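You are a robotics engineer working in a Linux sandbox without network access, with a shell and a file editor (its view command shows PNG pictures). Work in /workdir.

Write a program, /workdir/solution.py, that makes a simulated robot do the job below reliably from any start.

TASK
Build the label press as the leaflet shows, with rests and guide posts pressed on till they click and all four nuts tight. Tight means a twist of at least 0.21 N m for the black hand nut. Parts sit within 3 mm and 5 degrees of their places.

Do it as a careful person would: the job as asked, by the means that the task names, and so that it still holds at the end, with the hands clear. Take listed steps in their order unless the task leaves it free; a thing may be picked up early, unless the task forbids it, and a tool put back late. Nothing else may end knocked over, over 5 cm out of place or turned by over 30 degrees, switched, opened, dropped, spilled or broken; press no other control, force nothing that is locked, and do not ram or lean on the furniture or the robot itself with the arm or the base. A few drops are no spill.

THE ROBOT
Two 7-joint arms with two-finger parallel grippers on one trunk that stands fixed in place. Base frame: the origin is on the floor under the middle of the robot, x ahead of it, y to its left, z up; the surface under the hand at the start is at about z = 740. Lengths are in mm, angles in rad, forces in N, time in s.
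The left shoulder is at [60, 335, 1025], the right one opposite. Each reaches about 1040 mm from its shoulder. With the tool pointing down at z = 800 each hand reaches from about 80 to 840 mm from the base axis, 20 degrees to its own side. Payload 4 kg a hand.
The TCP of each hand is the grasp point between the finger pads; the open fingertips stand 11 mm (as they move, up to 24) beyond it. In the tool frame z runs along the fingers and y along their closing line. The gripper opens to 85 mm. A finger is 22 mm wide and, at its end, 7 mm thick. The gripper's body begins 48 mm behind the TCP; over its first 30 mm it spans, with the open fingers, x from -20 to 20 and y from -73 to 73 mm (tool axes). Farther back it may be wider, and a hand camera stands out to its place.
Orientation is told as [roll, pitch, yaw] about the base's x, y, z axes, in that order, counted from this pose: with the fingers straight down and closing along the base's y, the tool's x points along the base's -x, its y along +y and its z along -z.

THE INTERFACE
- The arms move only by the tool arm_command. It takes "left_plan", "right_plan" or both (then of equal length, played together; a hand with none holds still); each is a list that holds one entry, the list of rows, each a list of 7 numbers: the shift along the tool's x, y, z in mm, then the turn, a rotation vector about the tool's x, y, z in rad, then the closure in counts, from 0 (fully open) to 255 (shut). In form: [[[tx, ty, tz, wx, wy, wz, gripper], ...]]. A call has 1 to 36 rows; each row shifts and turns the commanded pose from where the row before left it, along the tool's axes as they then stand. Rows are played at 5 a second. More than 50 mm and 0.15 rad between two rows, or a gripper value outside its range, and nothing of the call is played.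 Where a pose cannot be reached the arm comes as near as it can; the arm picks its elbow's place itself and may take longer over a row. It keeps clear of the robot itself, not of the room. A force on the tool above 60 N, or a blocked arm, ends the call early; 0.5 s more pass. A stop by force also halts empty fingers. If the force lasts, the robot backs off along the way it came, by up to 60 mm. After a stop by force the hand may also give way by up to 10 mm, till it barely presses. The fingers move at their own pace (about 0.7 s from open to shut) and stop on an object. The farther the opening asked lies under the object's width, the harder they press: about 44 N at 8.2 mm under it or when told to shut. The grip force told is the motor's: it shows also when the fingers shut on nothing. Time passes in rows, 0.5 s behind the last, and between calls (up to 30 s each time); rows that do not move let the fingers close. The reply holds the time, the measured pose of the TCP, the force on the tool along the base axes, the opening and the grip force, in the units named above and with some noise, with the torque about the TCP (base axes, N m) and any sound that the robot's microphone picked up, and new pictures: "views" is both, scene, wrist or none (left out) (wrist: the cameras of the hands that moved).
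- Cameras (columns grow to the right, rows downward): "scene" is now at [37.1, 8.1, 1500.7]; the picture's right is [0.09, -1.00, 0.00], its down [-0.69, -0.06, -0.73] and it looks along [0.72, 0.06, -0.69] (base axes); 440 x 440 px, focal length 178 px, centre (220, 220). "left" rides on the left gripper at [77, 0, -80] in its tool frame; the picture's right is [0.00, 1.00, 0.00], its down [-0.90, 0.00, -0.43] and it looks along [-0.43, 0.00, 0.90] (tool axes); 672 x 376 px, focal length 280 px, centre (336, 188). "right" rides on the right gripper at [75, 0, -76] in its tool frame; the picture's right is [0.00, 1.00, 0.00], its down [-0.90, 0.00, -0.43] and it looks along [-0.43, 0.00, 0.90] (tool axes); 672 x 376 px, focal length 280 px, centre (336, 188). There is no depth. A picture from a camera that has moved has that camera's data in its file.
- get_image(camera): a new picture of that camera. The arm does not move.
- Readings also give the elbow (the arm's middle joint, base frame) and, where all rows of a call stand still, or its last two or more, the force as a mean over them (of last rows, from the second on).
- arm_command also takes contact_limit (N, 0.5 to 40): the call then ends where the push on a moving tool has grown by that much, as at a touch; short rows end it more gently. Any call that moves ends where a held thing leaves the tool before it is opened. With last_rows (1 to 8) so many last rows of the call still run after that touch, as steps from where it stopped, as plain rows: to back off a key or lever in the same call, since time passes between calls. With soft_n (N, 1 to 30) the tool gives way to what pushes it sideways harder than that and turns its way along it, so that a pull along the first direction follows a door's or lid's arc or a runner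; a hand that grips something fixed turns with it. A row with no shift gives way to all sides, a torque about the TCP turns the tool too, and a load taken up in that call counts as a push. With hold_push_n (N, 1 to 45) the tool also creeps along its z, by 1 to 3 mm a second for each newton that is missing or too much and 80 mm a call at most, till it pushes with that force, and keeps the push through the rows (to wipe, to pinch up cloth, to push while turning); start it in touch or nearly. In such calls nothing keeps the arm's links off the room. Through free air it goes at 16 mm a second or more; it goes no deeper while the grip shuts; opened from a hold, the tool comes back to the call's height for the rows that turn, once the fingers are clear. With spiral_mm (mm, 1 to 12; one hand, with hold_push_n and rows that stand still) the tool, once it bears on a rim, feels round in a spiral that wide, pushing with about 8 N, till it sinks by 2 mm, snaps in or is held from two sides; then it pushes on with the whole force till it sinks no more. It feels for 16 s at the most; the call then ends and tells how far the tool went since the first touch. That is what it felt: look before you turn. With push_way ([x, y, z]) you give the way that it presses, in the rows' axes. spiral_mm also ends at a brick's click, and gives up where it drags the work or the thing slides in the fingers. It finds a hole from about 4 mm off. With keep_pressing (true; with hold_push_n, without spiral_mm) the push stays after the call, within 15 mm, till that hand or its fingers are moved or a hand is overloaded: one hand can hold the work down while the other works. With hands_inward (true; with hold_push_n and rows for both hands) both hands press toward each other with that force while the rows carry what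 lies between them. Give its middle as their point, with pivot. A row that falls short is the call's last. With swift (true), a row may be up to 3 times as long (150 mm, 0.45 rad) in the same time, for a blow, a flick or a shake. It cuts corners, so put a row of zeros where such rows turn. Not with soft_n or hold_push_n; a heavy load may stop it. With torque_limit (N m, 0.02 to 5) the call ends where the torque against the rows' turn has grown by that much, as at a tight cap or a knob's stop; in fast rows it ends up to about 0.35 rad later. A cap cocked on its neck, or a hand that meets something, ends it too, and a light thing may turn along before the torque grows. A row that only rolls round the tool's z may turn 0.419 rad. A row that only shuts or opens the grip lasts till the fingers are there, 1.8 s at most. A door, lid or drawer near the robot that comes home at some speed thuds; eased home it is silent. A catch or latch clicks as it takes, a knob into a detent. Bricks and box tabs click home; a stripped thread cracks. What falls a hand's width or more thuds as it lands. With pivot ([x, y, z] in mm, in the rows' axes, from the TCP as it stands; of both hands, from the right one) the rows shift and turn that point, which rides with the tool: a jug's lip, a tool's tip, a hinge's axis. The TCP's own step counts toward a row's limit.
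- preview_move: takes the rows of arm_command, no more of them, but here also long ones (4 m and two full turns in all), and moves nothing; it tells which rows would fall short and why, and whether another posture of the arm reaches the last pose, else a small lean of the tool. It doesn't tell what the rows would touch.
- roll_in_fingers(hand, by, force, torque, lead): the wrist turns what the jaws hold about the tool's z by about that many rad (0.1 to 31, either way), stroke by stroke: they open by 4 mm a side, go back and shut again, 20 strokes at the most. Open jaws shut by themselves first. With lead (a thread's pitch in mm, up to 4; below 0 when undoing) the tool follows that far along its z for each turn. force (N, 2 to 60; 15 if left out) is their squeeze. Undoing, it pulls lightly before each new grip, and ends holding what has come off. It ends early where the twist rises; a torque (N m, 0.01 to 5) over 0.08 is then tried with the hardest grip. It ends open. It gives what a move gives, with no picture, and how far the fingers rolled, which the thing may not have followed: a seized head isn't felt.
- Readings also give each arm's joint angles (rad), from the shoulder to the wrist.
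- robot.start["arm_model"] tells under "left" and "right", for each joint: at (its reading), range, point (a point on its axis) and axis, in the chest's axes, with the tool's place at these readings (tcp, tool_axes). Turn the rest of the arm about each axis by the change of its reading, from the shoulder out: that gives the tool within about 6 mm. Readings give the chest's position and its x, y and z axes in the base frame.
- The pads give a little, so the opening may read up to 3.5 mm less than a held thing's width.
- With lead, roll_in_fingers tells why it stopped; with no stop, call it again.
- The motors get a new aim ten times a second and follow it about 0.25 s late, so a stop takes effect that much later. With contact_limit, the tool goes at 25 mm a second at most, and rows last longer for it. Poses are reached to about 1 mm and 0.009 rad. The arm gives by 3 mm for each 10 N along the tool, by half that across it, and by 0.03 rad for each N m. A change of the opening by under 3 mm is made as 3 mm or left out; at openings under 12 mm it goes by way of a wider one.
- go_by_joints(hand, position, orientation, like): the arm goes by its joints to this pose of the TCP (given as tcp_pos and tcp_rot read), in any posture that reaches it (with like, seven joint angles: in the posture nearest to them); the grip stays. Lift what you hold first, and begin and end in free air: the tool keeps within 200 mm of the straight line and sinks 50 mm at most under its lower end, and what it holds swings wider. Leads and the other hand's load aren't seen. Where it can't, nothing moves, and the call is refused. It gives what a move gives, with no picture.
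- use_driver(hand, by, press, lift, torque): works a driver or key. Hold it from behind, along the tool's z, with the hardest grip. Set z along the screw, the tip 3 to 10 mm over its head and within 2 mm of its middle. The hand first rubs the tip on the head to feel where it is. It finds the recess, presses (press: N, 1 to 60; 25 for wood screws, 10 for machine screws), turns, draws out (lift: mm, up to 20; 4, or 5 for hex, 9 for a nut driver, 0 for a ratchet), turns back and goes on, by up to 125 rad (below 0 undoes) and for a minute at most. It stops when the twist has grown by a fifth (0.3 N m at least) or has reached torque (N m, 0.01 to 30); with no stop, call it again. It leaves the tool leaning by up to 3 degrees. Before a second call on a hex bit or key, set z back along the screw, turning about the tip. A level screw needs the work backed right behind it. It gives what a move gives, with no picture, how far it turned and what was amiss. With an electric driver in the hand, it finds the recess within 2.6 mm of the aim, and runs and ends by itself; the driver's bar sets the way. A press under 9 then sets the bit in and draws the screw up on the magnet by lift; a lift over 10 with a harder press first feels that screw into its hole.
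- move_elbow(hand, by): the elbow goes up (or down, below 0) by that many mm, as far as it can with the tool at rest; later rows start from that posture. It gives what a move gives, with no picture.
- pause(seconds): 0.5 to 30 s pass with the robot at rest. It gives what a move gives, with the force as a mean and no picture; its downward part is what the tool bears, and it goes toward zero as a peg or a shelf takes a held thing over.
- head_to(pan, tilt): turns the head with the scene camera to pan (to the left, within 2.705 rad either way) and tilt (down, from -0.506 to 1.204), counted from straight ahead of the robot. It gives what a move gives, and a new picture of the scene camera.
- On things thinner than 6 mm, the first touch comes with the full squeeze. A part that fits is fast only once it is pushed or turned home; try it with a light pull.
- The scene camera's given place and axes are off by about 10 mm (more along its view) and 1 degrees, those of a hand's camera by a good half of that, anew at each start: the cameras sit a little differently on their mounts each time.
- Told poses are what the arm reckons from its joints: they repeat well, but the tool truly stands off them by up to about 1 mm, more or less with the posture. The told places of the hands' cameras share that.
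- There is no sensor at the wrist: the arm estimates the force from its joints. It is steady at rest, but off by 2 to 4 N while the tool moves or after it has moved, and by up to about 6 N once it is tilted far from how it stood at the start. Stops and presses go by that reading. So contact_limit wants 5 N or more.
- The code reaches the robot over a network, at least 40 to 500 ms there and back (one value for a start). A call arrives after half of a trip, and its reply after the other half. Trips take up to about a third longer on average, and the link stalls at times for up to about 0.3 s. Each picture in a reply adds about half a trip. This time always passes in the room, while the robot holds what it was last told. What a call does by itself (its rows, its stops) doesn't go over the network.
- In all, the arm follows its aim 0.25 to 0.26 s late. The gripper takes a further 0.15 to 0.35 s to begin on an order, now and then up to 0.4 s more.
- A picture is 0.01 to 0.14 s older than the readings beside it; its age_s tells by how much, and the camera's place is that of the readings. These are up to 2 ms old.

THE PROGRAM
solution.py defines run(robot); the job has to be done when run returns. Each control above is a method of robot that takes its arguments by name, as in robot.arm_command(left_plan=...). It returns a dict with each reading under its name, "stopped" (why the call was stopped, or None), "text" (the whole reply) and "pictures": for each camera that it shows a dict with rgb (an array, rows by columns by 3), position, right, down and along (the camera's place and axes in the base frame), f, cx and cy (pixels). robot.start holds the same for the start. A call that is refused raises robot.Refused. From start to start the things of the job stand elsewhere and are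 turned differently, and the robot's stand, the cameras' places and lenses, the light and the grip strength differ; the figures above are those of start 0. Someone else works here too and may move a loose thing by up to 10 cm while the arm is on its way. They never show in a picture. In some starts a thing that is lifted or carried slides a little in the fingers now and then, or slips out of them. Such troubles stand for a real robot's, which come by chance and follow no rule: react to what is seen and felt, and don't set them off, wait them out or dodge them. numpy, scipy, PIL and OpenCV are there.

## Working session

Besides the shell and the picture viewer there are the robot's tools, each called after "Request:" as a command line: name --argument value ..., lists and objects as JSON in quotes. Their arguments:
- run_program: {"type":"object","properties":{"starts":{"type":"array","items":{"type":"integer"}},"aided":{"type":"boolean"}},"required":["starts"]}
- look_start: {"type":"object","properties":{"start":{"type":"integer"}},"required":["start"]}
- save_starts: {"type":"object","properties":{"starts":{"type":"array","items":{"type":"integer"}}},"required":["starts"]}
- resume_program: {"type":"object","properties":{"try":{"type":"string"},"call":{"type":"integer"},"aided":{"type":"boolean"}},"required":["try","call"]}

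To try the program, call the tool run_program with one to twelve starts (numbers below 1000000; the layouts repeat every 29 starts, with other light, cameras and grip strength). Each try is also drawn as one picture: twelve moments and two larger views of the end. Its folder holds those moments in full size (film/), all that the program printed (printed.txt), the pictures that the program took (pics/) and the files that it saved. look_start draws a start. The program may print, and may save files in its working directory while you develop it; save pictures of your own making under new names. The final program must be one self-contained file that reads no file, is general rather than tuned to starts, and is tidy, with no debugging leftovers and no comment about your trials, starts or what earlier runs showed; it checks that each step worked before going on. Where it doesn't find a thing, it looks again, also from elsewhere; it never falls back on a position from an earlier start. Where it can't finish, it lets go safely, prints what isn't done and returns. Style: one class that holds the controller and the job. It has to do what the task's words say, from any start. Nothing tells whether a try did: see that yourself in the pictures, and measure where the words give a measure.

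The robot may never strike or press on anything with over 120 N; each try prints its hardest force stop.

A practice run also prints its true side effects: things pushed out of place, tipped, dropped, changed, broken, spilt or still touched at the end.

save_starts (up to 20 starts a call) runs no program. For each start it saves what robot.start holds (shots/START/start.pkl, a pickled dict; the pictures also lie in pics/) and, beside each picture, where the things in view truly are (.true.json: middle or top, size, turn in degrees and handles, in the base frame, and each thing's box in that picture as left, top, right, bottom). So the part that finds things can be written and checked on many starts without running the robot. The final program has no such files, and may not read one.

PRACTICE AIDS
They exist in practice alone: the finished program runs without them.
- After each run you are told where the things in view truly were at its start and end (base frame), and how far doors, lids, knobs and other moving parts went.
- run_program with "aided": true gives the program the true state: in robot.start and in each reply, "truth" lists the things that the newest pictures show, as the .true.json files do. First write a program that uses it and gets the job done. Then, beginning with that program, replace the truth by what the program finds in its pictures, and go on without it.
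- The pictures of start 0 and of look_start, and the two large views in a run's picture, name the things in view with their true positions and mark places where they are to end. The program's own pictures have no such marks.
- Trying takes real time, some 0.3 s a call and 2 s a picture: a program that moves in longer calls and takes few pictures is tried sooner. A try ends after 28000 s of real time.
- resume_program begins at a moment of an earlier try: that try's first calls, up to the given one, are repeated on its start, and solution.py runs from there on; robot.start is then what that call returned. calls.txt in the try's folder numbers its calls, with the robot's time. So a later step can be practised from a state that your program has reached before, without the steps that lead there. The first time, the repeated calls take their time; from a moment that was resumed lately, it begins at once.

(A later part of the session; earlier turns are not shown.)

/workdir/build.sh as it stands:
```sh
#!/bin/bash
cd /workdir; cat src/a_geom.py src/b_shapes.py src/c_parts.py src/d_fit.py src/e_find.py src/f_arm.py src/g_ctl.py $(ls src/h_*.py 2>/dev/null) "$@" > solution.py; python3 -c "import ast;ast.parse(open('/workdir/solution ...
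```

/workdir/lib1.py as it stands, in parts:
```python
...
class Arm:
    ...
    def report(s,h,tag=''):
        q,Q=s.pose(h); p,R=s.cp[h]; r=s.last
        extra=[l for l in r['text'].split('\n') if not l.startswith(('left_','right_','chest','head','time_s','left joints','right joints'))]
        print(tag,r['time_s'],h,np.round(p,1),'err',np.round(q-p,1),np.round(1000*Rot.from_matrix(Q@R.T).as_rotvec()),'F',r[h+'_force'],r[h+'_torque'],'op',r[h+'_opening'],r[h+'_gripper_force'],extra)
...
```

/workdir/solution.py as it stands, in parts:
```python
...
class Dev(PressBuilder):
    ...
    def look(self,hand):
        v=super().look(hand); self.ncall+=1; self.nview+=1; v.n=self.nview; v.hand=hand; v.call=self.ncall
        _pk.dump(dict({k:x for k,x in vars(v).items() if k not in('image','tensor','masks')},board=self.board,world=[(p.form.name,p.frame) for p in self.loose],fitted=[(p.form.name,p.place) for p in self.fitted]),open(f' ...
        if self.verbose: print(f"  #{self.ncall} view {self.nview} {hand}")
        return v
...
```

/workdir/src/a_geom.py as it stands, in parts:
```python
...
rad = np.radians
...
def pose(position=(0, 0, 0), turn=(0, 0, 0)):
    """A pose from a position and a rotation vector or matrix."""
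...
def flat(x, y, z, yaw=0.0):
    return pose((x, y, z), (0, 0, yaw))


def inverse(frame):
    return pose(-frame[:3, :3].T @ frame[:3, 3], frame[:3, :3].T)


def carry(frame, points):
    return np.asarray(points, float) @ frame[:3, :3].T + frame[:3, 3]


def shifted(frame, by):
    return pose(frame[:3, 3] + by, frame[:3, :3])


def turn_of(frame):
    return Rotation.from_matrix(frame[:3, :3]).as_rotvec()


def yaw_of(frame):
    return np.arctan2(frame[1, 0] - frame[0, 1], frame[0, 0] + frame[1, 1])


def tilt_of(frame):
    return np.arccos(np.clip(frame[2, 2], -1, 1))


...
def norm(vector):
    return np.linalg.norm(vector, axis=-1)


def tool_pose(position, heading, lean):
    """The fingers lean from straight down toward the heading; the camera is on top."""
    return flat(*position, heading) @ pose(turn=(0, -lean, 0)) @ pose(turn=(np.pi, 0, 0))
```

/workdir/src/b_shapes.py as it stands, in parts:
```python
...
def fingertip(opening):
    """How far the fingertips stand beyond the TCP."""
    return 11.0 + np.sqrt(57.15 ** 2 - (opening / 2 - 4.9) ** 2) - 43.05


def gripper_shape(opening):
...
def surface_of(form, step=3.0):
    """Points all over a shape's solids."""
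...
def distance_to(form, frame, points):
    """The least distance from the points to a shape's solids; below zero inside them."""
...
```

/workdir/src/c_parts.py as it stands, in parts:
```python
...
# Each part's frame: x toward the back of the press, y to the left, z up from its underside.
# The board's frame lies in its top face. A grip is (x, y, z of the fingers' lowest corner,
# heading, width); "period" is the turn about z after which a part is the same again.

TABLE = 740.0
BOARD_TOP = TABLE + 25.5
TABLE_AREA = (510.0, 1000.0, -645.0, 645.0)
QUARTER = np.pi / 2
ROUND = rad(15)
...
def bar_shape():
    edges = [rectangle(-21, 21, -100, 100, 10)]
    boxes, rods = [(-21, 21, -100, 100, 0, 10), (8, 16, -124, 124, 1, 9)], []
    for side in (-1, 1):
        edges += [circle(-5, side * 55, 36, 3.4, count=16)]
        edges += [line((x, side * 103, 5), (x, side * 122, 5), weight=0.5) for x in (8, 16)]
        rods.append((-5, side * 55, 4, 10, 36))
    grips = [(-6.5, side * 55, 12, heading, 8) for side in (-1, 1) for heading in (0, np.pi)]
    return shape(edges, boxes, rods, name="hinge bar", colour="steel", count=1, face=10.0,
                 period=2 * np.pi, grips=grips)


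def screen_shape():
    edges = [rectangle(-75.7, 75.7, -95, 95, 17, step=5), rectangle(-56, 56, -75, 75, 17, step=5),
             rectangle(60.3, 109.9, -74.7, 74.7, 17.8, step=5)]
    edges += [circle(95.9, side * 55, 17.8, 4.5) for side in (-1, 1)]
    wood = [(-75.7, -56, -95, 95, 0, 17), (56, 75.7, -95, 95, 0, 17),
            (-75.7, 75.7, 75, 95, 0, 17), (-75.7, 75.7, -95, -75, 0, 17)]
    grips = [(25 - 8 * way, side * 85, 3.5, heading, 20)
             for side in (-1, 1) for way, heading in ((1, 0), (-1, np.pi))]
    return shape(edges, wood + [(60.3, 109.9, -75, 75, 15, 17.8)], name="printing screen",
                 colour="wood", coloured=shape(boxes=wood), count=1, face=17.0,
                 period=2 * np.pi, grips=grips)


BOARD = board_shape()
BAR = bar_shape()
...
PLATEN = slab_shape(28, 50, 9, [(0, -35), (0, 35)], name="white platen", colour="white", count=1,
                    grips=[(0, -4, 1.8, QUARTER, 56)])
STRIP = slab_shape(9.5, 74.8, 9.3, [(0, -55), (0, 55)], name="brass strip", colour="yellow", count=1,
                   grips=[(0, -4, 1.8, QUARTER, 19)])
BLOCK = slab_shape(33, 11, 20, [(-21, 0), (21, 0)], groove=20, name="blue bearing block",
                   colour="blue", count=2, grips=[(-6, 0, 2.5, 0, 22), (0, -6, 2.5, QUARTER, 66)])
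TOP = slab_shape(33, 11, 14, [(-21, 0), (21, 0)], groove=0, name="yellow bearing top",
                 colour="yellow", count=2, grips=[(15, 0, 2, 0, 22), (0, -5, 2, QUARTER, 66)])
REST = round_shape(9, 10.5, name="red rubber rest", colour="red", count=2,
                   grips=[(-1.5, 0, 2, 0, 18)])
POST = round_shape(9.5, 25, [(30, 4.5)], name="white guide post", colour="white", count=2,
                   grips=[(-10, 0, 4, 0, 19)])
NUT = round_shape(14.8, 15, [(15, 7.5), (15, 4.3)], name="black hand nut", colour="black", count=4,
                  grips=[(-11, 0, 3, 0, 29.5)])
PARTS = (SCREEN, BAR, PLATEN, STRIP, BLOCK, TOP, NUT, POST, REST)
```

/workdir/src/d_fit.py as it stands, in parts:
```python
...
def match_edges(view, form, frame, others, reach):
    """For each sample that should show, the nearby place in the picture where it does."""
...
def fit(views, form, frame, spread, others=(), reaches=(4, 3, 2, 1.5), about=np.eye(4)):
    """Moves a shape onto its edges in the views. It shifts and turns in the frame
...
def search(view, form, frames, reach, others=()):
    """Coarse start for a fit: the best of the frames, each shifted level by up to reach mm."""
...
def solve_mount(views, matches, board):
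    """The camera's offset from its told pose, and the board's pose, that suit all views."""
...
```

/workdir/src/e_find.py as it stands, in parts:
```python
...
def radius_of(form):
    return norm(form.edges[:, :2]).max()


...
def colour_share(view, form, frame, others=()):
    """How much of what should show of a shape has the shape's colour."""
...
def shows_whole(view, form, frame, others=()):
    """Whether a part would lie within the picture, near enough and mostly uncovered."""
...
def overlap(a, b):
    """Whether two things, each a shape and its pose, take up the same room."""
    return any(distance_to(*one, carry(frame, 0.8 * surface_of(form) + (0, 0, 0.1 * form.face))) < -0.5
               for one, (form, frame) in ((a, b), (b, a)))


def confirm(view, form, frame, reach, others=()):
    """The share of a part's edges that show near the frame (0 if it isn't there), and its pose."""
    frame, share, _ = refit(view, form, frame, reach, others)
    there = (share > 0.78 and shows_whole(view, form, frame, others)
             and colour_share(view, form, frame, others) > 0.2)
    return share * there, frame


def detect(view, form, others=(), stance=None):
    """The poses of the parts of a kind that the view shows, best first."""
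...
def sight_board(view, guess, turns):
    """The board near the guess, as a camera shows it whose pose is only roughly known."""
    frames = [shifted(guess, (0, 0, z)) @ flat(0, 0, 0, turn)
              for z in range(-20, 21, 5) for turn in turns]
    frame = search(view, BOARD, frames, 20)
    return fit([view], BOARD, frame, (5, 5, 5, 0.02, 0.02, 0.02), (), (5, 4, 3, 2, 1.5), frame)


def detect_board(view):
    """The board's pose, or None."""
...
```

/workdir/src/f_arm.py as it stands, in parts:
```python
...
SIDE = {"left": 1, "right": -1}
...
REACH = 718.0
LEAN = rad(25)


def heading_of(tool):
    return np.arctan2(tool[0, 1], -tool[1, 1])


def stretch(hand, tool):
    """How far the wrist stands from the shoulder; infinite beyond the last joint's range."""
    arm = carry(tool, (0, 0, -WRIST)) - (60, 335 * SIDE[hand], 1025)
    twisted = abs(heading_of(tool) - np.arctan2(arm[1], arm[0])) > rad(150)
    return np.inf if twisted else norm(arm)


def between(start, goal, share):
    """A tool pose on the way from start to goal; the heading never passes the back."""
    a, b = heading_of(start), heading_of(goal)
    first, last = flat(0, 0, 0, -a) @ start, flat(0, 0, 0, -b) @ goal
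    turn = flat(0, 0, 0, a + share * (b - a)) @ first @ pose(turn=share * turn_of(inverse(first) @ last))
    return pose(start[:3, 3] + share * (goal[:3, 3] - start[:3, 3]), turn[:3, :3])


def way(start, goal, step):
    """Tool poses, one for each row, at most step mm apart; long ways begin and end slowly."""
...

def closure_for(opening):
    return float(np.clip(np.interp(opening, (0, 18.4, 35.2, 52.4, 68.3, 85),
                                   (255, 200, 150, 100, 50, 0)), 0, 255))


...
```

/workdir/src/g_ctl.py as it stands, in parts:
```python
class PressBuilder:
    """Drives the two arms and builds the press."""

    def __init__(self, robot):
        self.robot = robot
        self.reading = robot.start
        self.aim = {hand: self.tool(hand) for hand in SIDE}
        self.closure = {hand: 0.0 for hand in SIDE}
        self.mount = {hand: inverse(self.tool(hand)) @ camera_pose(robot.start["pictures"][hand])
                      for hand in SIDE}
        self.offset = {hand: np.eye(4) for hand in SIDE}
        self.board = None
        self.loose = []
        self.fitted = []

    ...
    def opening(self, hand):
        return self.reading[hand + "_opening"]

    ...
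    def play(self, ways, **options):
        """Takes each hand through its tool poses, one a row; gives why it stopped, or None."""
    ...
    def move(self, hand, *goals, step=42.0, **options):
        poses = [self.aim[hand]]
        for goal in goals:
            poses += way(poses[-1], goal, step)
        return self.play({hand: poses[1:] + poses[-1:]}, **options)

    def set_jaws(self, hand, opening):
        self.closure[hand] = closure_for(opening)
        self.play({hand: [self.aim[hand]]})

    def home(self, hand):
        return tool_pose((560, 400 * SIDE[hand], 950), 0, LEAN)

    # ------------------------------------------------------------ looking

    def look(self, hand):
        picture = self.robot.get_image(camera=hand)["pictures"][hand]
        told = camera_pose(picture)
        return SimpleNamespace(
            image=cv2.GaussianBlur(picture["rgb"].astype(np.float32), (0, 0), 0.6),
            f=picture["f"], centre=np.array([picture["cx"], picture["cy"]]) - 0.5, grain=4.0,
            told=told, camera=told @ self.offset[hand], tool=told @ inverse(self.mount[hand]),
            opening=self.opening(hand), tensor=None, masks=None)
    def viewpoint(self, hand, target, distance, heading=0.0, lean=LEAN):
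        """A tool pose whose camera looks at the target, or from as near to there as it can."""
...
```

```bash
cd /workdir && python3 - <<'EOF'
p='src/c_parts.py'; s=open(p).read()
s=s.replace("""A grip is (x, y, z of the fingers' lowest corner,
# heading, width);""","""A grip is (x, y, z of the fingers' lowest corner,
# heading, width);""")
s=s.replace("grips = [(-6.5, side * 55, 12, heading, 8)","grips = [(-5, side * 55, 12.5, heading, 8)")
s=s.replace('''    grips = [(25 - 8 * way, side * 85, 3.5, heading, 20)
             for side in (-1, 1) for way, heading in ((1, 0), (-1, np.pi))]
''','''    grips = [(25, side * 85, 3.5, heading, 20) for side in (-1, 1) for heading in (0, np.pi)]
''')
s=s.replace("grips=[(0, -4, 1.8, QUARTER, 56)]","grips=[(0, 0, 1.8, QUARTER, 56)]")
s=s.replace("grips=[(0, -4, 1.8, QUARTER, 19)]","grips=[(0, 0, 1.8, QUARTER, 19)]")
s=s.replace("grips=[(-6, 0, 2.5, 0, 22), (0, -6, 2.5, QUARTER, 66)]","grips=[(-3, 0, 2.5, 0, 22), (0, 0, 2.5, QUARTER, 66)]")
s=s.replace("grips=[(15, 0, 2, 0, 22), (0, -5, 2, QUARTER, 66)]","grips=[(19, 0, 2, 0, 22), (0, 0, 2, QUARTER, 66)]")
s=s.replace("grips=[(-1.5, 0, 2, 0, 18)]","grips=[(0, 0, 2, 0, 18)]")
s=s.replace("grips=[(-10, 0, 4, 0, 19)]","grips=[(0, 0, 4, 0, 19), (-7, 0, 4, 0, 19)]")
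s=s.replace("grips=[(-11, 0, 3, 0, 29.5)]","grips=[(0, 0, 3, 0, 29.5)]")
open(p,'w').write(s)

p='src/f_arm.py'; s=open(p).read()
s=s.replace('''LEAN = rad(25)
''','''LEAN = rad(25)
LEANS = (LEAN, rad(35), rad(12))
HOVER = 75.0
''')
s=s.replace('''def closure_for(''','''def grip_pose(grip, lean):
    """The tool's pose in a part's frame."""
    x, y, z, heading, width = grip
    tool = tool_pose((0, 0, 0), heading, lean)
    behind = np.interp(lean, (0, rad(20)), (11, 4))
    corner = carry(flat(x, y, z, heading), (-behind, 0, 0))
    return shifted(tool, corner - carry(tool, (-11, 0, fingertip(width))))


def raised(frame, by):
    return shifted(frame, (0, 0, by))


def points_of(things, near, within):
    """The surface points of (shape, pose) things that lie within a level distance of a place."""
    points = np.vstack([np.zeros((0, 3))] + [carry(frame, surface_of(form)) for form, frame in things])
    return points[norm(points[:, :2] - near[:2]) < within]


def awkwardness(hand, tool, opening, obstacles):
    """The cost of a tool pose: infinite out of reach or too close to the obstacle points."""
    far = max(stretch(hand, tool), stretch(hand, raised(tool, HOVER)))
    if far > REACH:
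        return np.inf
    room = distance_to(gripper_shape(opening), tool, obstacles)
    outward = np.arctan2(tool[1, 3] - 335 * SIDE[hand], tool[0, 3] - 60)
    return (np.inf if room < 1 else 3 * max(0, 8 - room) + 0.2 * max(0, far - 690)
            + 4 * abs(heading_of(tool) - outward))


def best_turn(hand, form, frame, tool_in_part, opening, obstacles):
    """Of the turns that leave a part the same, the best for this hand: (cost, turn)."""
    return min((awkwardness(hand, frame @ flat(0, 0, 0, turn) @ tool_in_part, opening, obstacles), turn)
               for turn in np.arange(0, 2 * np.pi - 0.01, form.period))


def closure_for(''')
open(p,'w').write(s)

p='src/g_ctl.py'; s=open(p).read()
s=s.replace('''class PressBuilder:''','''class Trouble(Exception):
    """Something did not work out."""


class PressBuilder:''')
s=s.replace('''        for goal in goals:
            poses += way(poses[-1], goal, step)
''','''        for goal in goals:
            if not np.allclose(goal, poses[-1]):
                poses += way(poses[-1], goal, step)
''')
s=s.replace('''    def set_jaws(self''','''    def travel(self, hand, goal, height=880.0):
        """Goes up to the height, across, and down to the goal."""
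        ends = [raised(end, max(0, height - end[2, 3])) for end in (self.aim[hand], goal)]
        return self.move(hand, *ends, goal)

    def set_jaws(self''')
s=s.replace('''    # ------------------------------------------------------------ looking
''','''    def park(self, hand):
        if norm((self.aim[hand] - self.home(hand))[:3, 3]) > 30:
            self.travel(hand, self.home(hand))

    def make_way_for(self, hand):
        for other in SIDE:
            if other != hand:
                self.park(other)

    # ------------------------------------------------------------ looking
''')
open(p,'w').write(s)
EOF
cat > src/h_1_look.py <<'EOF'
    def look_at(self, hand, target, distance, heading=0.0, lean=LEAN):
        self.make_way_for(hand)
        self.closure[hand] = 0.0
        self.travel(hand, self.viewpoint(hand, target, distance, heading, lean), 850)
        return self.look(hand)

    def things(self, but=None):
        """The board and all the known parts, each as (shape, pose)."""
        return ([(BOARD, self.board)]
                + [(part.form, self.board @ part.place) for part in self.fitted if part is not but]
                + [(part.form, part.frame) for part in self.loose if part is not but])

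    def missing(self, form):
        return form.count - sum(part.form is form for part in self.loose + self.fitted)

    def take_in(self, view):
        """Brings the list of loose parts up to date; gives those that the view confirms."""
        seen = []
        for part in list(self.loose):
            others = self.things(but=part)
            if shows_whole(view, part.form, part.frame, others):
                share, frame = confirm(view, part.form, part.frame, 7, others)
                if share:
                    part.frame = frame
                    seen.append(part)
                elif colour_share(view, part.form, part.frame, others) < 0.15:
                    self.loose.remove(part)
        for form in PARTS:
            for frame in detect(view, form, self.things()) if self.missing(form) else ():
                if self.missing(form) and not any(overlap((form, frame), x) for x in self.things()):
                    seen.append(Part(form, frame))
                    self.loose.append(seen[-1])
        return seen

    def calibrate(self, hand):
        """Finds the board, and from several views of it how the camera truly sits on the hand."""
        side = SIDE[hand]
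        for x, y in ((770, 0), (680, 0), (770, 150), (770, -150)):
            view = self.look_at(hand, (x, y, BOARD_TOP), 290, rad(-15) * side)
            board = detect_board(view)
            if board is not None:
                break
        else:
            raise Trouble("the board was not found")
        views, matches = [], []
        for ahead, distance, heading, lean in (
                (0, 0, 0, 0), (-30, 200, -70, 25), (0, 220, 20, 45), (-40, 190, -30, 8), (0, 190, -20, 30)):
            if distance:
                view = self.look_at(hand, board[:3, 3] + (ahead, 0, 0), distance,
                                    rad(heading) * side, rad(lean))
            frame, share, _ = sight_board(view, board, (-0.02, 0, 0.02))
            if share > 0.8:
                views.append(view)
                matches.append(match_edges(view, BOARD, frame, (), 1.5))
                level = flat(*board[:2, 3], BOARD_TOP, yaw_of(board))
                self.offset[hand], board, _ = solve_mount(views, matches, level)
        if len(views) < 3:
            raise Trouble(f"the {hand} camera could not be calibrated")
        self.board = flat(*board[:2, 3], BOARD_TOP, yaw_of(board))

    def survey(self):
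        for hand, side in SIDE.items():
            self.calibrate(hand)
            for x, y in ((600, 60), (620, 360), (810, 330)):
                self.take_in(self.look_at(hand, (x, y * side, TABLE), 290, rad(-20) * side * (y < 100)))

    def search_for(self, form):
        """Looks all over the table till no part of this kind is missing."""
        for hand, side in SIDE.items():
            for x, y in ((620, 180), (620, 400), (800, 450), (830, 220), (830, 0), (600, 0), (620, 560)):
                if self.missing(form):
                    self.take_in(self.look_at(hand, (x, y * side, TABLE), 300))

    def see_board(self, view, others=()):
        """The board's pose as this view shows it."""
        others = [*others, *((part.form, self.board @ part.place) for part in self.fitted)]
        frame = search(view, BOARD, [self.board @ flat(0, 0, 0, a) for a in np.arange(-3, 4) * 0.012],
                       8, others)
        frame, share, count = fit([view], BOARD, frame, (3, 3, 1, 0.004, 0.004, 0.02), others,
                                  about=frame)
        if share < 0.7 or count < 40:
            raise Trouble("the board is not where it was")
        self.board = flat(*frame[:2, 3], BOARD_TOP, yaw_of(frame))
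        return frame

EOF
cat > src/h_2_hands.py <<'EOF'
    # ------------------------------------------------------------ picking up and setting down

    def obstacles(self, frame, but=None):
        """The points around a part's pose that the fingers might meet."""
        points = points_of(self.things(but), frame[:3, 3], 190)
        return points[points[:, 2] > frame[2, 3] + 1]

    def plan(self, part, goal, leans=LEANS):
        """The best hand and grip to bring a part to the goal, or None."""
        here, there = self.obstacles(part.frame, part), self.obstacles(goal, part)
        best = None
        for hand in SIDE:
            for grip in part.form.grips:
                for lean in leans:
                    tool, width = grip_pose(grip, lean), grip[4]
                    drop, goal_turn = best_turn(hand, part.form, goal, tool, width + 8, there)
                    if drop == np.inf:
                        continue
                    for gap in (16, 9):
                        pick, turn = best_turn(hand, part.form, part.frame, tool, width + gap, here)
                        cost = pick + drop + 16 - gap + 8 * abs(lean - leans[0]) + 0.03 * width
                        if cost < (best.cost if best else np.inf):
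                            best = SimpleNamespace(
                                cost=cost, part=part, hand=hand, width=width, opening=width + gap,
                                tool=tool, turn=flat(0, 0, 0, turn), goal_turn=flat(0, 0, 0, goal_turn))
        return best

    def pick(self, plan):
        """Looks at the part from above and takes it; tells whether the hand now holds it."""
        hand, part = plan.hand, plan.part
        self.make_way_for(hand)
        self.closure[hand] = 0.0
        before = part.frame
        self.travel(hand, raised(part.frame @ plan.turn @ plan.tool, HOVER))
        view = self.look(hand)
        if part not in self.take_in(view):
            if part in self.loose:
                self.loose.remove(part)
                self.take_in(view)
            return False
        tool = part.frame @ plan.turn @ plan.tool
        if (norm((part.frame - before)[:3, 3]) > 12
                or awkwardness(hand, tool, plan.opening, self.obstacles(part.frame, part)) == np.inf):
            return False
        self.aim[hand] = view.tool
        self.closure[hand] = closure_for(plan.opening)
        self.move(hand, raised(tool, 45))
        self.aim[hand] = self.tool(hand)
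        if not self.move(hand, tool, step=4, contact_limit=10):
            self.set_jaws(hand, plan.width - 9)
            if -6 < self.opening(hand) - plan.width < 2.5:
                plan.held = inverse(self.tool(hand)) @ part.frame @ plan.turn
                self.loose.remove(part)
                return True
        self.let_go(hand, plan.opening)
        return False

    def let_go(self, hand, opening):
        self.set_jaws(hand, opening)
        self.move(hand, raised(self.aim[hand], HOVER))

    def bring(self, plan, frame):
        """Carries the held part to a pose, just high enough to pass over everything."""
        hand, form = plan.hand, plan.part.form
        goal = frame @ inverse(plan.held)
        now = self.aim[hand] @ plan.held
        extent = max(50, norm(carry(now, surface_of(form))[:, :2] - self.aim[hand][:2, 3]).max()) + 10
        things, top = self.things(), TABLE
        for share in np.linspace(0, 1, 12):
            points = points_of(things, between(self.aim[hand], goal, share)[:3, 3], extent)
            top = max(top, points[:, 2].max(initial=0))
        if self.travel(hand, goal, top + 15 + goal[2, 3] - frame[2, 3]):
            raise Trouble(f"the {form.name} was lost on the way")

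    def see_held(self, view, plan):
        """Measures how the part sits in the fingers."""
        frame = view.tool @ plan.held
        about = flat(*frame[:3, 3], 0) @ flat(0, 0, 0, heading_of(view.tool))
        about[:2, 3] = carry(view.tool, (0, 0, 15))[:2]
        size = radius_of(plan.part.form)
        spread = (2, 1, 0.7, *(np.array([0.3, 0.6, 0.6]) * size / 1000))
        frame, share, _ = fit([view], plan.part.form, frame, spread, (), (6, 4, 3, 2, 1.5), about)
        if share < 0.6:
            raise Trouble(f"the {plan.part.form.name} is not in the fingers as it should be")
        plan.held = inverse(view.tool) @ frame
        return frame

    def line_up(self, plan, place, height):
        """Holds the part over its place on the board; gives the tool's pose with the part home."""
        hand = plan.hand
        for _ in range(3):
            view = self.look(hand)
            held = self.see_held(view, plan)
            board = self.see_board(view, [(plan.part.form, held)])
            seat = flat(*carry(board, place[:3, 3]), yaw_of(board @ place)) @ plan.goal_turn
            if plan.part.form.period == ROUND:
                seat = flat(*seat[:3, 3], yaw_of(held))
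            tool = seat @ inverse(plan.held)
            self.aim[hand] = view.tool
            if norm((seat - held)[:2, 3]) < 3 and norm(turn_of(inverse(seat) @ held)) < 0.03:
                break
            self.move(hand, raised(tool, height))
        return tool

    def lower(self, hand, tool, entry):
        """Feels down to a tool pose from just over the entry height; gives what is left of the way."""
        self.move(hand, raised(tool, entry + 4), step=8)
        self.aim[hand] = self.tool(hand)
        self.move(hand, raised(tool, entry + 2), raised(tool, -2), step=2, contact_limit=8)
        return self.tool(hand)[2, 3] - tool[2, 3]

    def take(self, form, goal, leans=LEANS):
        """Picks up a part of this kind that can be set down at the goal; gives the plan."""
        for _ in range(8):
            if not any(part.form is form for part in self.loose):
                self.search_for(form)
            parts = [part for part in self.loose if part.form is form]
            if not parts:
                raise Trouble(f"no {form.name} was found")
            plans = [plan for plan in (self.plan(part, goal, leans) for part in parts) if plan]
            if not plans:
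                self.hand_across(parts, goal, leans)
                continue
            plan = min(plans, key=lambda plan: plan.cost)
            if self.pick(plan):
                return plan
        raise Trouble(f"the {form.name} could not be picked up")

    def free_spots(self, part, keep_clear=()):
        """Poses on the table with room around them for a part, the nearest first."""
        things = self.things(but=part) + list(keep_clear)
        spots = [flat(x, y, TABLE, yaw) for x in range(545, 860, 25) for y in range(-500, 501, 25)
                 for yaw in np.arange(0, part.form.period - 0.01, QUARTER)]
        for spot in sorted(spots, key=lambda spot: norm((spot - part.frame)[:2, 3])):
            points = carry(spot, surface_of(part.form)[::5])
            if points[:, 0].min() > TABLE_AREA[0] + 20 and all(
                    distance_to(*thing, points) > 30 for thing in things):
                yield spot

    def set_aside(self, part, spot):
        """Moves a loose part to a spot on the table; tells whether there was a way to try."""
        plan = self.plan(part, spot)
        if plan and self.pick(plan):
            spot = spot @ plan.goal_turn
            self.bring(plan, raised(spot, 15))
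            self.see_held(self.look(plan.hand), plan)
            self.lower(plan.hand, spot @ inverse(plan.held), 3)
            part.frame = spot
            self.loose.append(part)
            self.let_go(plan.hand, plan.opening)
        return plan is not None

    def hand_across(self, parts, goal, leans):
        """Moves one of the parts to a spot from which it can be brought to the goal."""
        for part in sorted(parts, key=lambda part: norm((part.frame - goal)[:2, 3])):
            for spot in self.free_spots(part):
                onward = self.plan(Part(part.form, spot), goal, leans)
                if onward and onward.cost < 25 and self.set_aside(part, spot):
                    return
        raise Trouble(f"no {parts[0].form.name} can be reached")

EOF
cat > src/h_3_job.py <<'EOF'
    # ------------------------------------------------------------ the job

    def fit_part(self, form, place, entry, click=False):
        place = pose(place)
        plan = self.take(form, self.board @ place)
        hand = plan.hand
        self.bring(plan, raised(self.board @ place @ plan.goal_turn, entry + 12))
        for _ in range(4):
            tool = self.line_up(plan, place, entry + 12)
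            left = self.lower(hand, tool, entry)
            if click and left < entry - 2:
                self.move(hand, raised(tool, -12), step=1, contact_limit=35)
                left = 0
            if left < 2:
                break
            self.move(hand, raised(tool, entry + 12), step=8)
        else:
            raise Trouble(f"the {form.name} would not go on")
        self.let_go(hand, plan.width + 8)
        self.fitted.append(Part(form, place=place))
        self.set_jaws(hand, 85)
        view = self.look(hand)
        board = self.see_board(view)
        frame, share, _ = fit([view], form, board @ place, (2, 2, 2, 0.02, 0.02, 0.02),
                              self.things(but=self.fitted[-1]), about=board @ place)
        self.note("check", form.name, share, (inverse(board @ place) @ frame)[:3, 3], np.degrees(turn_of(inverse(board @ place) @ frame)))

    def slide_board(self, goal):
        """Slides the board over the table, with a hand on each guide post."""
        tools = {}
        for hand, side in SIDE.items():
            post = next(p for p in self.fitted if p.form is POST and p.place[1, 3] * side > 0)
            points = self.obstacles(self.board @ post.place, post)
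            moved = carry(goal @ inverse(self.board), points)
            holds = [post.place @ flat(0, 0, 0, turn) @ grip_pose(grip, lean)
                     for grip in POST.grips for lean in LEANS[:2] for turn in np.arange(-8, 9) * ROUND]
            costs = [awkwardness(hand, self.board @ hold, 31, points)
                     + awkwardness(hand, goal @ hold, 31, moved) for hold in holds]
            if min(costs) == np.inf:
                raise Trouble("the guide posts cannot be reached")
            tools[hand] = holds[np.argmin(costs)]
        for hand, hold in tools.items():
            self.closure[hand] = 0.0
            self.travel(hand, raised(self.board @ hold, HOVER))
            view = self.look(hand)
            tool = self.see_board(view) @ hold
            self.aim[hand] = view.tool
            self.closure[hand] = closure_for(31)
            self.move(hand, raised(tool, 40))
            self.aim[hand] = self.tool(hand)
            if self.move(hand, tool, step=4, contact_limit=10):
                raise Trouble("the guide posts cannot be gripped")
        self.closure = {hand: closure_for(10) for hand in SIDE}
        self.play({hand: [self.aim[hand]] for hand in SIDE})
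        count = int(norm((goal - self.board)[:3, 3]) / 8 + abs(yaw_of(goal) - yaw_of(self.board)) / 0.04) + 1
        boards = [flat(*(self.board + share * (goal - self.board))[:3, 3],
                       (1 - share) * yaw_of(self.board) + share * yaw_of(goal))
                  for share in np.linspace(0, 1, count + 1)[1:]]
        stopped = self.play({hand: [board @ inverse(self.board) @ self.aim[hand] for board in boards]
                             for hand in SIDE})
        self.board = goal
        self.closure = {hand: closure_for(31) for hand in SIDE}
        self.play({hand: [self.aim[hand]] for hand in SIDE})
        self.play({hand: way(self.aim[hand], raised(self.aim[hand], HOVER), 42) for hand in SIDE})
        if stopped:
            raise Trouble("the board got stuck")

    def lane(self, goal):
        """The board on its way to the goal, as things."""
        return [(BOARD, flat(*(self.board + share * (goal - self.board))[:3, 3],
                             (1 - share) * yaw_of(self.board) + share * yaw_of(goal)))
                for share in np.linspace(0, 1, 6)]

    def in_the_way(self, goal):
        """The loose parts that the board would meet, or come to stand too close to."""
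        lane = self.lane(goal)
        return [part for part in self.loose if any(
            distance_to(*thing, carry(part.frame, surface_of(part.form))) < room
            for thing, room in zip(lane, (0, 6, 6, 6, 6, 25)))]

    def move_board(self, goals):
        for _ in range(8):
            goal = min(goals, key=lambda goal: len(self.in_the_way(goal)))
            parts = self.in_the_way(goal)
            if not parts:
                return self.slide_board(goal)
            if not any(self.set_aside(parts[0], spot) for spot in self.free_spots(parts[0], self.lane(goal))):
                break
        raise Trouble("the board's way could not be cleared")

    def draw_board_near(self):
        self.board_home = self.board
        self.move_board([flat(605, y, BOARD_TOP) for y in (0, 10, -10, 20, -20, 30)])

    def steps(self):
        steps = [("getting ready", self.get_ready), ("survey", self.survey),
                 ("platen", lambda: self.fit_part(PLATEN, (-30, 0, 0), 6.5))]
        for s in (1, -1):
            steps.append(("rest", lambda s=s: self.fit_part(REST, (-95, 60 * s, 0), 6.5, True)))
        for s in (1, -1):
            steps.append(("post", lambda s=s: self.fit_part(POST, (-70, 105.5 * s, 0), 14, True)))
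        steps.append(("draw", self.draw_board_near))
        for s in (1, -1):
            steps.append(("block", lambda s=s: self.fit_part(BLOCK, (85, 112 * s, 0), 45.5)))
        steps.append(("bar", lambda: self.fit_part(BAR, (73, 0, 14), 8)))
        for s in (1, -1):
            steps.append(("top", lambda s=s: self.fit_part(TOP, (85, 112 * s, 20), 25.5)))
        return steps

    def note(self, *a):
        pass
EOF
python3 - <<'EOF'
p='/workdir/src/g_ctl.py'; s=open(p).read()
s=s.replace('''class Trouble(Exception):''','''class Part:
    def __init__(self, form, frame=None, place=None):
        self.form, self.frame, self.place = form, frame, place


class Trouble(Exception):''')
open(p,'w').write(s)
EOF
cat > devwrap.py <<'EOF'


# ================= development wrapper
import pickle as _pk, time as _time, os as _os, traceback as _tb
np.set_printoptions(precision=2,suppress=True,linewidth=200)
_FORMS={f.name:f for f in PARTS}
def _fmt(a):
    if isinstance(a,(float,np.floating)): return '%.2f'%a
    if isinstance(a,np.ndarray) and a.shape==(4,4): return '<%.1f %.1f %.1f | %.1f %.1f %.1f>'%(*a[:3,3],*np.degrees(Rotation.from_matrix(a[:3,:3]).as_euler('xyz')))
    return str(a)
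class Dev(PressBuilder):
    nview=0; ncall=0; KEEP=('aim','closure','mount','offset','board','board_home','nview','ncall')
    def note(self,*a):
        with open('log.txt','a') as f: f.write(' '.join(_fmt(x) for x in a)+'\n')
    def say(self,*a):
        self.note(*a); print(' '.join(_fmt(x) for x in a))
    def call(self,control,**k):
        s=super().call(control,**k); r=self.reading; self.ncall+=1
        hands=[h for h in SIDE if h+'_plan' in k or k.get('hand')==h] or list(SIDE)
        extra=[l for l in r['text'].split('\n') if not l.startswith(('left_','right_','chest','head','time_s','left joints','right joints'))]
        for h in hands:
            T=self.tool(h); n=len(k[h+'_plan'][0]) if h+'_plan' in k else control
            e=np.degrees(turn_of(T@inverse(self.aim[h])))
            self.note(f"  #{self.ncall} {r['time_s']} {h[0]} {n} {np.round(T[:3,3],1)} hd {np.degrees(heading_of(T)):.0f} err {np.round((T-self.aim[h])[:3,3],1)} {np.round(e,1)} F {r[h+'_force']} T {r[h+'_torque']} op {r[h+'_opening']}/{r[h+'_gripper_force']}",' '.join(extra)[:400])
        return s
    def look(self,hand):
        v=super().look(hand); self.ncall+=1; self.nview+=1; v.n=self.nview; v.hand=hand; v.call=self.ncall
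        _pk.dump(dict({k:x for k,x in vars(v).items() if k not in('image','tensor','masks')},rgb=self._rgb,board=self.board,world=[(p.form.name,p.frame) for p in self.loose],fitted=[(p.form.name,p.place) for p in self.fitted],held=getattr(self,'_held',None)),open(f'view_{self.nview}.pkl','wb'))
        self.note(f"  #{self.ncall} view {self.nview} {hand}")
        return v
    def take_in(self,view):
        was=list(self.loose); seen=super().take_in(view)
        new=[p for p in self.loose if p not in was]; gone=[p for p in was if p not in self.loose]
        if new or gone: self.note('  take_in new',[(p.form.name.split()[-1],p.frame[:2,3].round().tolist()) for p in new],'gone',[(p.form.name.split()[-1],p.frame[:2,3].round().tolist()) for p in gone])
        return seen
    def pick(self,plan):
        t=plan.part.frame@plan.turn@plan.tool
        self.note('pick',plan.part.form.name,plan.part.frame,plan.hand,'cost',plan.cost,'w',plan.width,plan.opening,'hd %.0f lean %.0f'%(np.degrees(heading_of(t)),180-np.degrees(tilt_of(t))))
        ok=super().pick(plan); self.note('picked',ok)
        if ok: self._held=(plan.part.form.name,plan.held)
        return ok
    def see_held(self,view,plan):
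        was=view.tool@plan.held
        _pk.dump((plan.part.form.name,was),open(f'held_{view.n}.pkl','wb'))
        f=super().see_held(view,plan); H=flat(*was[:3,3],heading_of(view.tool))
        self.note('  held',f,'moved',(inverse(H)@f)[:3,3],np.degrees(H[:3,:3].T@turn_of(f@inverse(was))))
        return f
    def see_board(self,view,*a,**k):
        f=super().see_board(view,*a,**k); self.note('  board',f); return f
    def lower(self,hand,tool,*a,**k):
        left=super().lower(hand,tool,*a,**k); self.note('  lowered: left',left,'off',(self.tool(hand)-tool)[:2,3]); return left
    def save(self,i):
        D={k:getattr(self,k) for k in self.KEEP if hasattr(self,k)}
        D['loose']=[(p.form.name,{k:x for k,x in vars(p).items() if k!='form'}) for p in self.loose]; D['fitted']=[(p.form.name,{k:x for k,x in vars(p).items() if k!='form'}) for p in self.fitted]
        _pk.dump(D,open(f'state_{i}.pkl','wb'))
    def load(self,D):
        def mk(n,d):
            p=Part(_FORMS[n]); vars(p).update(d); return p
        for k,x in D.items(): setattr(self,k,[mk(*a) for a in x] if k in('loose','fitted') else x)
    def go(self,first=0,last=99):
        for i,(name,step) in enumerate(self.steps()):
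            if first<=i<=last:
                self.save(i); self.note('=== step',i,name,'after call',self.ncall,'t',self.reading['time_s'])
                try: step()
                except Exception as e:
                    self.say('FAILED step',i,name,repr(e)); self.note(_tb.format_exc()); return False
        self.save(min(last,i)+1); self.say('done; calls',self.ncall,'t',self.reading['time_s']); return True
class _Spy:
    def __init__(self,robot): self._r=robot
    def __getattr__(self,k): return getattr(self._r,k)
    def get_image(self,camera):
        r=self._r.get_image(camera=camera); self.owner._rgb=r['pictures'][camera]['rgb']; return r
def dev(robot,state=None):
    spy=_Spy(robot)
    if state is not None:
        import base64
        D=_pk.loads(base64.b64decode(state))
        st=dict(robot.start); st['pictures']={h:dict(position=[0,0,0],right=[1,0,0],down=[0,1,0],along=[0,0,1]) for h in SIDE}; spy.start=st
    b=Dev(spy); spy.owner=b
    if state is not None: b.load(D)
    return b
EOF
cat > mkres.py <<'EOF'
# usage: mkres.py RUN STEP [LAST]  -> t_res.py with the state embedded; prints the call to resume from
import sys,base64,pickle
run,i=sys.argv[1],int(sys.argv[2]); last=sys.argv[3] if len(sys.argv)>3 else 99
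raw=open(f'/workdir/runs/{run}/state_{i}.pkl','rb').read()
body=open(sys.argv[4]).read() if len(sys.argv)>4 else f'    b.go({i},{last})\n'
open('/workdir/t_res.py','w').write(f"def run(robot):\n    b=dev(robot,{base64.b64encode(raw)!r})\n"+body)
print('resume',run,'call',pickle.loads(raw)['ncall'])
EOF
cat > t1.py <<'EOF'
def run(robot):
    dev(robot).go(0,6)
EOF
./build.sh devwrap.py t1.py
```

```text
(no output)
```

Request:
run_program --starts '[0]'

```text
start 0: the program ran to its end; ended at 84 s after 35 calls; force stops 0; side effects: none; picture: runs/008_start0/film.png
truly, at the start (base frame, mm): press board middle [798.0, -9.0, 776.0], turned -87.0 degrees; white platen middle [570.0, 260.0, 745.0], turned -80.0 degrees; hinge bar middle [847.0, -337.0, 759.0], turned -88.0 degrees; printing screen middle [776.0, 325.0, 750.0], turned -88.0 degrees; brass strip middle [595.0, -4.0, 745.0], turned -66.0 degrees; blue bearing block middle [738.0, -208.0, 750.0], turned -88.0 degrees; yellow bearing top middle [764.0, -330.0, 747.0], turned -100.0 degrees; blue bearing block middle [751.0, -278.0, 750.0], turned -84.0 degrees; yellow bearing top middle [715.0, -399.0, 747.0], turned -83.0 degrees; red rubber rest middle [568.0, 344.0, 746.0], turned -73.0 degrees; red rubber rest middle [618.0, 365.0, 746.0], turned -102.0 degrees; white guide post middle [591.0, 153.0, 755.0], turned -108.0 degrees; white guide post middle [552.0, -130.0, 755.0], turned -68.0 degrees; black hand nut middle [606.0, -203.0, 748.0], turned -77.0 degrees; black hand nut middle [677.0, -271.0, 748.0], turned -92.0 degrees; black hand nut middle [685.0, -327.0, 748.0], turned -108.0 degrees
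truly, at the end (base frame, mm): press board middle [798.0, -9.0, 776.0], turned -87.0 degrees; white platen middle [570.0, 260.0, 745.0], turned -80.0 degrees; hinge bar middle [847.0, -337.0, 759.0], turned -88.0 degrees; printing screen middle [776.0, 325.0, 750.0], turned -88.0 degrees; brass strip middle [595.0, -4.0, 745.0], turned -66.0 degrees; blue bearing block middle [738.0, -208.0, 750.0], turned -88.0 degrees; yellow bearing top middle [764.0, -330.0, 747.0], turned -100.0 degrees; blue bearing block middle [751.0, -278.0, 750.0], turned -84.0 degrees; yellow bearing top middle [715.0, -399.0, 747.0], turned -83.0 degrees; red rubber rest middle [618.0, 365.0, 746.0], turned -102.0 degrees; black hand nut middle [606.0, -203.0, 748.0], turned -77.0 degrees; black hand nut middle [677.0, -271.0, 748.0], turned -92.0 degrees; black hand nut middle [685.0, -327.0, 748.0], turned -108.0 degrees; black hand nut middle [631.0, -387.0, 748.0], turned -63.0 degrees; black ink tub middle [1130.0, -420.0, 779.0], turned -98.0 degrees
FAILED step 2 platen Trouble('no white platen can be reached')
```

```bash
cd /workdir && grep -v '^  #' runs/008_start0/log.txt | cut -c1-300 | head -30; cat >> dev.py <<'EOF'

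def offline(run,i):
    """the controller with a saved state and no robot"""
    G={}; exec(compile(open('/workdir/solution.py').read(),'solution.py','exec'),G)
    b=G['Dev'].__new__(G['Dev']); b.load(pickle.load(open(f'/workdir/runs/{run}/state_{i}.pkl','rb'))); b.note=lambda *a: print(*[G['_fmt'](x) for x in a])
    return SimpleNamespace(**G),b
EOF
python3 -c "
from dev import *
G,b=offline('008_start0',2)
p=[p for p in b.loose if p.form is G.PLATEN][0]; goal=b.board@pose((-30,0,0))
for lean in G.LEANS:
  t=G.grip_pose(G.PLATEN.grips[0],lean)
  for F,but in ((p.frame,p),(goal,p)):
    for turn in (0,np.pi):
        T=F@flat(0,0,0,turn)@t
        print(round(np.degrees(lean)),T[:3,3],round(np.degrees(G.heading_of(T))),G.stretch('left',T),G.stretch('left',G.raised(T,75)),distance_to(gripper_shape(64),T,b.obstacles(F,p)))
"
```

```text
=== step 0 getting ready after call 0 t 0.00
=== step 1 survey after call 2 t 14.90
  take_in new [('strip', [596.0, -3.0]), ('nut', [607.0, -202.0]), ('post', [593.0, 153.0]), ('post', [552.0, -129.0])] gone []
  take_in new [('platen', [571.0, 261.0]), ('rest', [619.0, 366.0]), ('rest', [570.0, 345.0])] gone []
  take_in new [('screen', [759.0, 325.0])] gone []
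  take_in new [('block', [749.0, -276.0]), ('block', [736.0, -207.0]), ('nut', [683.0, -326.0]), ('nut', [675.0, -270.0])] gone []
  take_in new [('top', [763.0, -329.0]), ('top', [715.0, -398.0]), ('nut', [631.0, -386.0])] gone []
  take_in new [('bar', [847.0, -336.0])] gone []
=== step 2 platen after call 35 t 83.10
FAILED step 2 platen Trouble('no white platen can be reached')
Traceback (most recent call last):
  File "solution.py", line 1208, in go
    try: step()
         ~~~~^^
  File "solution.py", line 1130, in <lambda>
    ("platen", lambda: self.fit_part(PLATEN, (-30, 0, 0), 6.5))]
                       ~~~~~~~~~~~~~^^^^^^^^^^^^^^^^^^^^^^^^^^
  File "solution.py", line 1038, in fit_part
    plan = self.take(form, self.board @ place)
  File "solution.py", line 994, in take
    self.hand_across(parts, goal, leans)
    ~~~~~~~~~~~~~~~~^^^^^^^^^^^^^^^^^^^^
  File "solution.py", line 1032, in hand_across
    raise Trouble(f"no {parts[0].form.name} can be reached")
<run_path>.Trouble: no white platen can be reached

25 [571.31 258.45 764.75] 100 572.139891023408 579.6615431184005 50.66887311975696
25 [570.43 263.53 764.75] -80 491.9140294659336 500.6424493144179 46.25267029172543
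25 [766.66 -11.46 790.28] 93 860.0342147158718 867.266284806242 28.444074587398777
25 [766.37  -6.31 790.28] -87 731.4109656794859 739.9013170659134 28.44407458739863
35 [571.99 254.5  764.65] 100 599.4352487645536 603.2615970092587 38.45029398337766
35 [569.74 267.48 764.65] -80 491.41393727022444 496.07418266642634 34.13573974561895
35 [766.89 -15.47 790.18] 93 890.4777062816 895.1988555392738 24.76408136766244
35 [766.14  -2.31 790.18] -87 714.4177711347484 720.2938270507582 24.764081367662584
12 [570.91 260.75 763.85] 100 541.3260364301038 552.1740233996665 53.390620209146824
12 [570.82 261.23 763.85] -80 501.6896404368002 513.3758561929603 58.192517063425065
12 [766.53  -9.13 789.37] 93 821.9896365945575 831.4792515021942 32.430358204750306
12 [766.5   -8.64 789.37] -87 759.2983539918458 769.5614162524801 32.43035820475037
```

```bash
cd /workdir && python3 - <<'EOF'
p='src/h_3_job.py'; s=open(p).read()
a=s.index('    def slide_board'); b=s.index('    def lane(')
s=s[:a]+'''    def handle(self, hand, goal):
        """How a hand holds the board by a guide post or its bare pin: pose on the board, width."""
        place = pose((-70, 105.5 * SIDE[hand], 0))
        grips = [(0, 0, 2.5, 0, 10)] if self.missing(POST) + len(self.lying(POST)) else POST.grips
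        points = carry(inverse(self.board), self.obstacles(self.board @ place))
        points = points[norm(points[:, :2] - place[:2, 3]) > 11]
        holds = [place @ flat(0, 0, 0, turn) @ grip_pose(grip, lean)
                 for grip in grips for lean in LEANS[:2] for turn in np.arange(-8, 9) * ROUND]
        costs = [sum(awkwardness(hand, board @ hold, 33, carry(board, points))
                     for board in (self.board, goal)) for hold in holds]
        if min(costs) == np.inf:
            raise Trouble("the board cannot be reached")
        return holds[np.argmin(costs)], grips[0][4]

    def slide_board(self, goal):
        """Slides the board over the table with both hands."""
        for hand in SIDE:
            hold, width = self.handle(hand, goal)
            self.closure[hand] = 0.0
            self.travel(hand, raised(self.board @ hold, HOVER))
            view = self.look(hand)
            tool = self.see_board(view) @ hold
            self.aim[hand] = view.tool
            self.closure[hand] = closure_for(width + 14)
            self.move(hand, raised(tool, 40))
            self.aim[hand] = self.tool(hand)
            if self.move(hand, tool, step=4, contact_limit=10):
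                raise Trouble("the board cannot be gripped")
        self.closure = {hand: closure_for(width - 9) for hand in SIDE}
        self.play({hand: [self.aim[hand]] for hand in SIDE})
        count = int(norm((goal - self.board)[:3, 3]) / 8 + abs(yaw_of(goal) - yaw_of(self.board)) / 0.04)
        stopped = self.play({hand: [board @ inverse(self.board) @ self.aim[hand]
                                    for _, board in self.lane(goal, count + 2)] for hand in SIDE})
        self.board = goal
        self.closure = {hand: closure_for(width + 14) for hand in SIDE}
        self.play({hand: [self.aim[hand]] for hand in SIDE})
        self.play({hand: way(self.aim[hand], raised(self.aim[hand], HOVER), 42) for hand in SIDE})
        if stopped:
            raise Trouble("the board got stuck")

'''+s[b:]
s=s.replace("def lane(self, goal):","def lane(self, goal, count=6):").replace("for share in np.linspace(0, 1, 6)]","for share in np.linspace(0, 1, count)]")
s=s.replace('''        steps.append(("draw", self.draw_board_near))
''','').replace('''("survey", self.survey),
''','''("survey", self.survey), ("draw", self.draw_board_near),
''')
open(p,'w').write(s)
p='src/h_1_look.py'; s=open(p).read()
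s=s.replace('''    def missing(self''','''    def lying(self, form):
        return [part for part in self.loose if part.form is form]

    def missing(self''')
open(p,'w').write(s)
p='src/h_2_hands.py'; s=open(p).read()
s=s.replace('''            if not any(part.form is form for part in self.loose):
''','''            if not self.lying(form):
''').replace("parts = [part for part in self.loose if part.form is form]","parts = self.lying(form)")
open(p,'w').write(s)
EOF
python3 mkres.py 008_start0 2 7 && ./build.sh devwrap.py t_res.py; tail -2 runs/008_start0/calls.txt
```

```text
resume 008_start0 call 35
34 83.1 s arm_command
35 83.4 s get_image
```

Request:
resume_program --try "008_start0" --call 35

```text
start 0: the program ran to its end; ended at 241 s after 79 calls; force stops 0; side effects: sp rest0 is still touched; picture: runs/009_start0/film.png
truly, at the start (base frame, mm): press board middle [798.0, -9.0, 776.0], turned -87.0 degrees; white platen middle [570.0, 260.0, 745.0], turned -80.0 degrees; hinge bar middle [847.0, -337.0, 759.0], turned -88.0 degrees; printing screen middle [776.0, 325.0, 750.0], turned -88.0 degrees; brass strip middle [595.0, -4.0, 745.0], turned -66.0 degrees; blue bearing block middle [738.0, -208.0, 750.0], turned -88.0 degrees; yellow bearing top middle [764.0, -330.0, 747.0], turned -100.0 degrees; blue bearing block middle [751.0, -278.0, 750.0], turned -84.0 degrees; yellow bearing top middle [715.0, -399.0, 747.0], turned -83.0 degrees; red rubber rest middle [568.0, 344.0, 746.0], turned -73.0 degrees; red rubber rest middle [618.0, 365.0, 746.0], turned -102.0 degrees; white guide post middle [591.0, 153.0, 755.0], turned -108.0 degrees; white guide post middle [552.0, -130.0, 755.0], turned -68.0 degrees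; black hand nut middle [606.0, -203.0, 748.0], turned -77.0 degrees; black hand nut middle [677.0, -271.0, 748.0], turned -92.0 degrees; black hand nut middle [685.0, -327.0, 748.0], turned -108.0 degrees
truly, at the end (base frame, mm): press board middle [608.0, -19.0, 776.0], turned -89.0 degrees; white platen middle [579.0, -19.0, 771.0], turned -89.0 degrees; hinge bar middle [847.0, -337.0, 759.0], turned -88.0 degrees; brass strip middle [720.0, 175.0, 745.0], turned 0.0 degrees; blue bearing block middle [738.0, -208.0, 750.0], turned -88.0 degrees; yellow bearing top middle [764.0, -330.0, 747.0], turned -100.0 degrees; blue bearing block middle [751.0, -278.0, 750.0], turned -84.0 degrees; yellow bearing top middle [715.0, -399.0, 747.0], turned -83.0 degrees; red rubber rest middle [513.0, 42.0, 791.0], turned -103.0 degrees; white guide post middle [591.0, 153.0, 755.0], turned -108.0 degrees; white guide post middle [546.0, -200.0, 755.0], turned -67.0 degrees; black hand nut middle [606.0, -203.0, 748.0], turned -77.0 degrees; black hand nut middle [677.0, -271.0, 748.0], turned -92.0 degrees; black hand nut middle [685.0, -327.0, 748.0], turned -108.0 degrees; black hand nut middle [631.0, -387.0, 748.0], turned -63.0 degrees
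FAILED step 4 rest Trouble('the red rubber rest would not go on')
```

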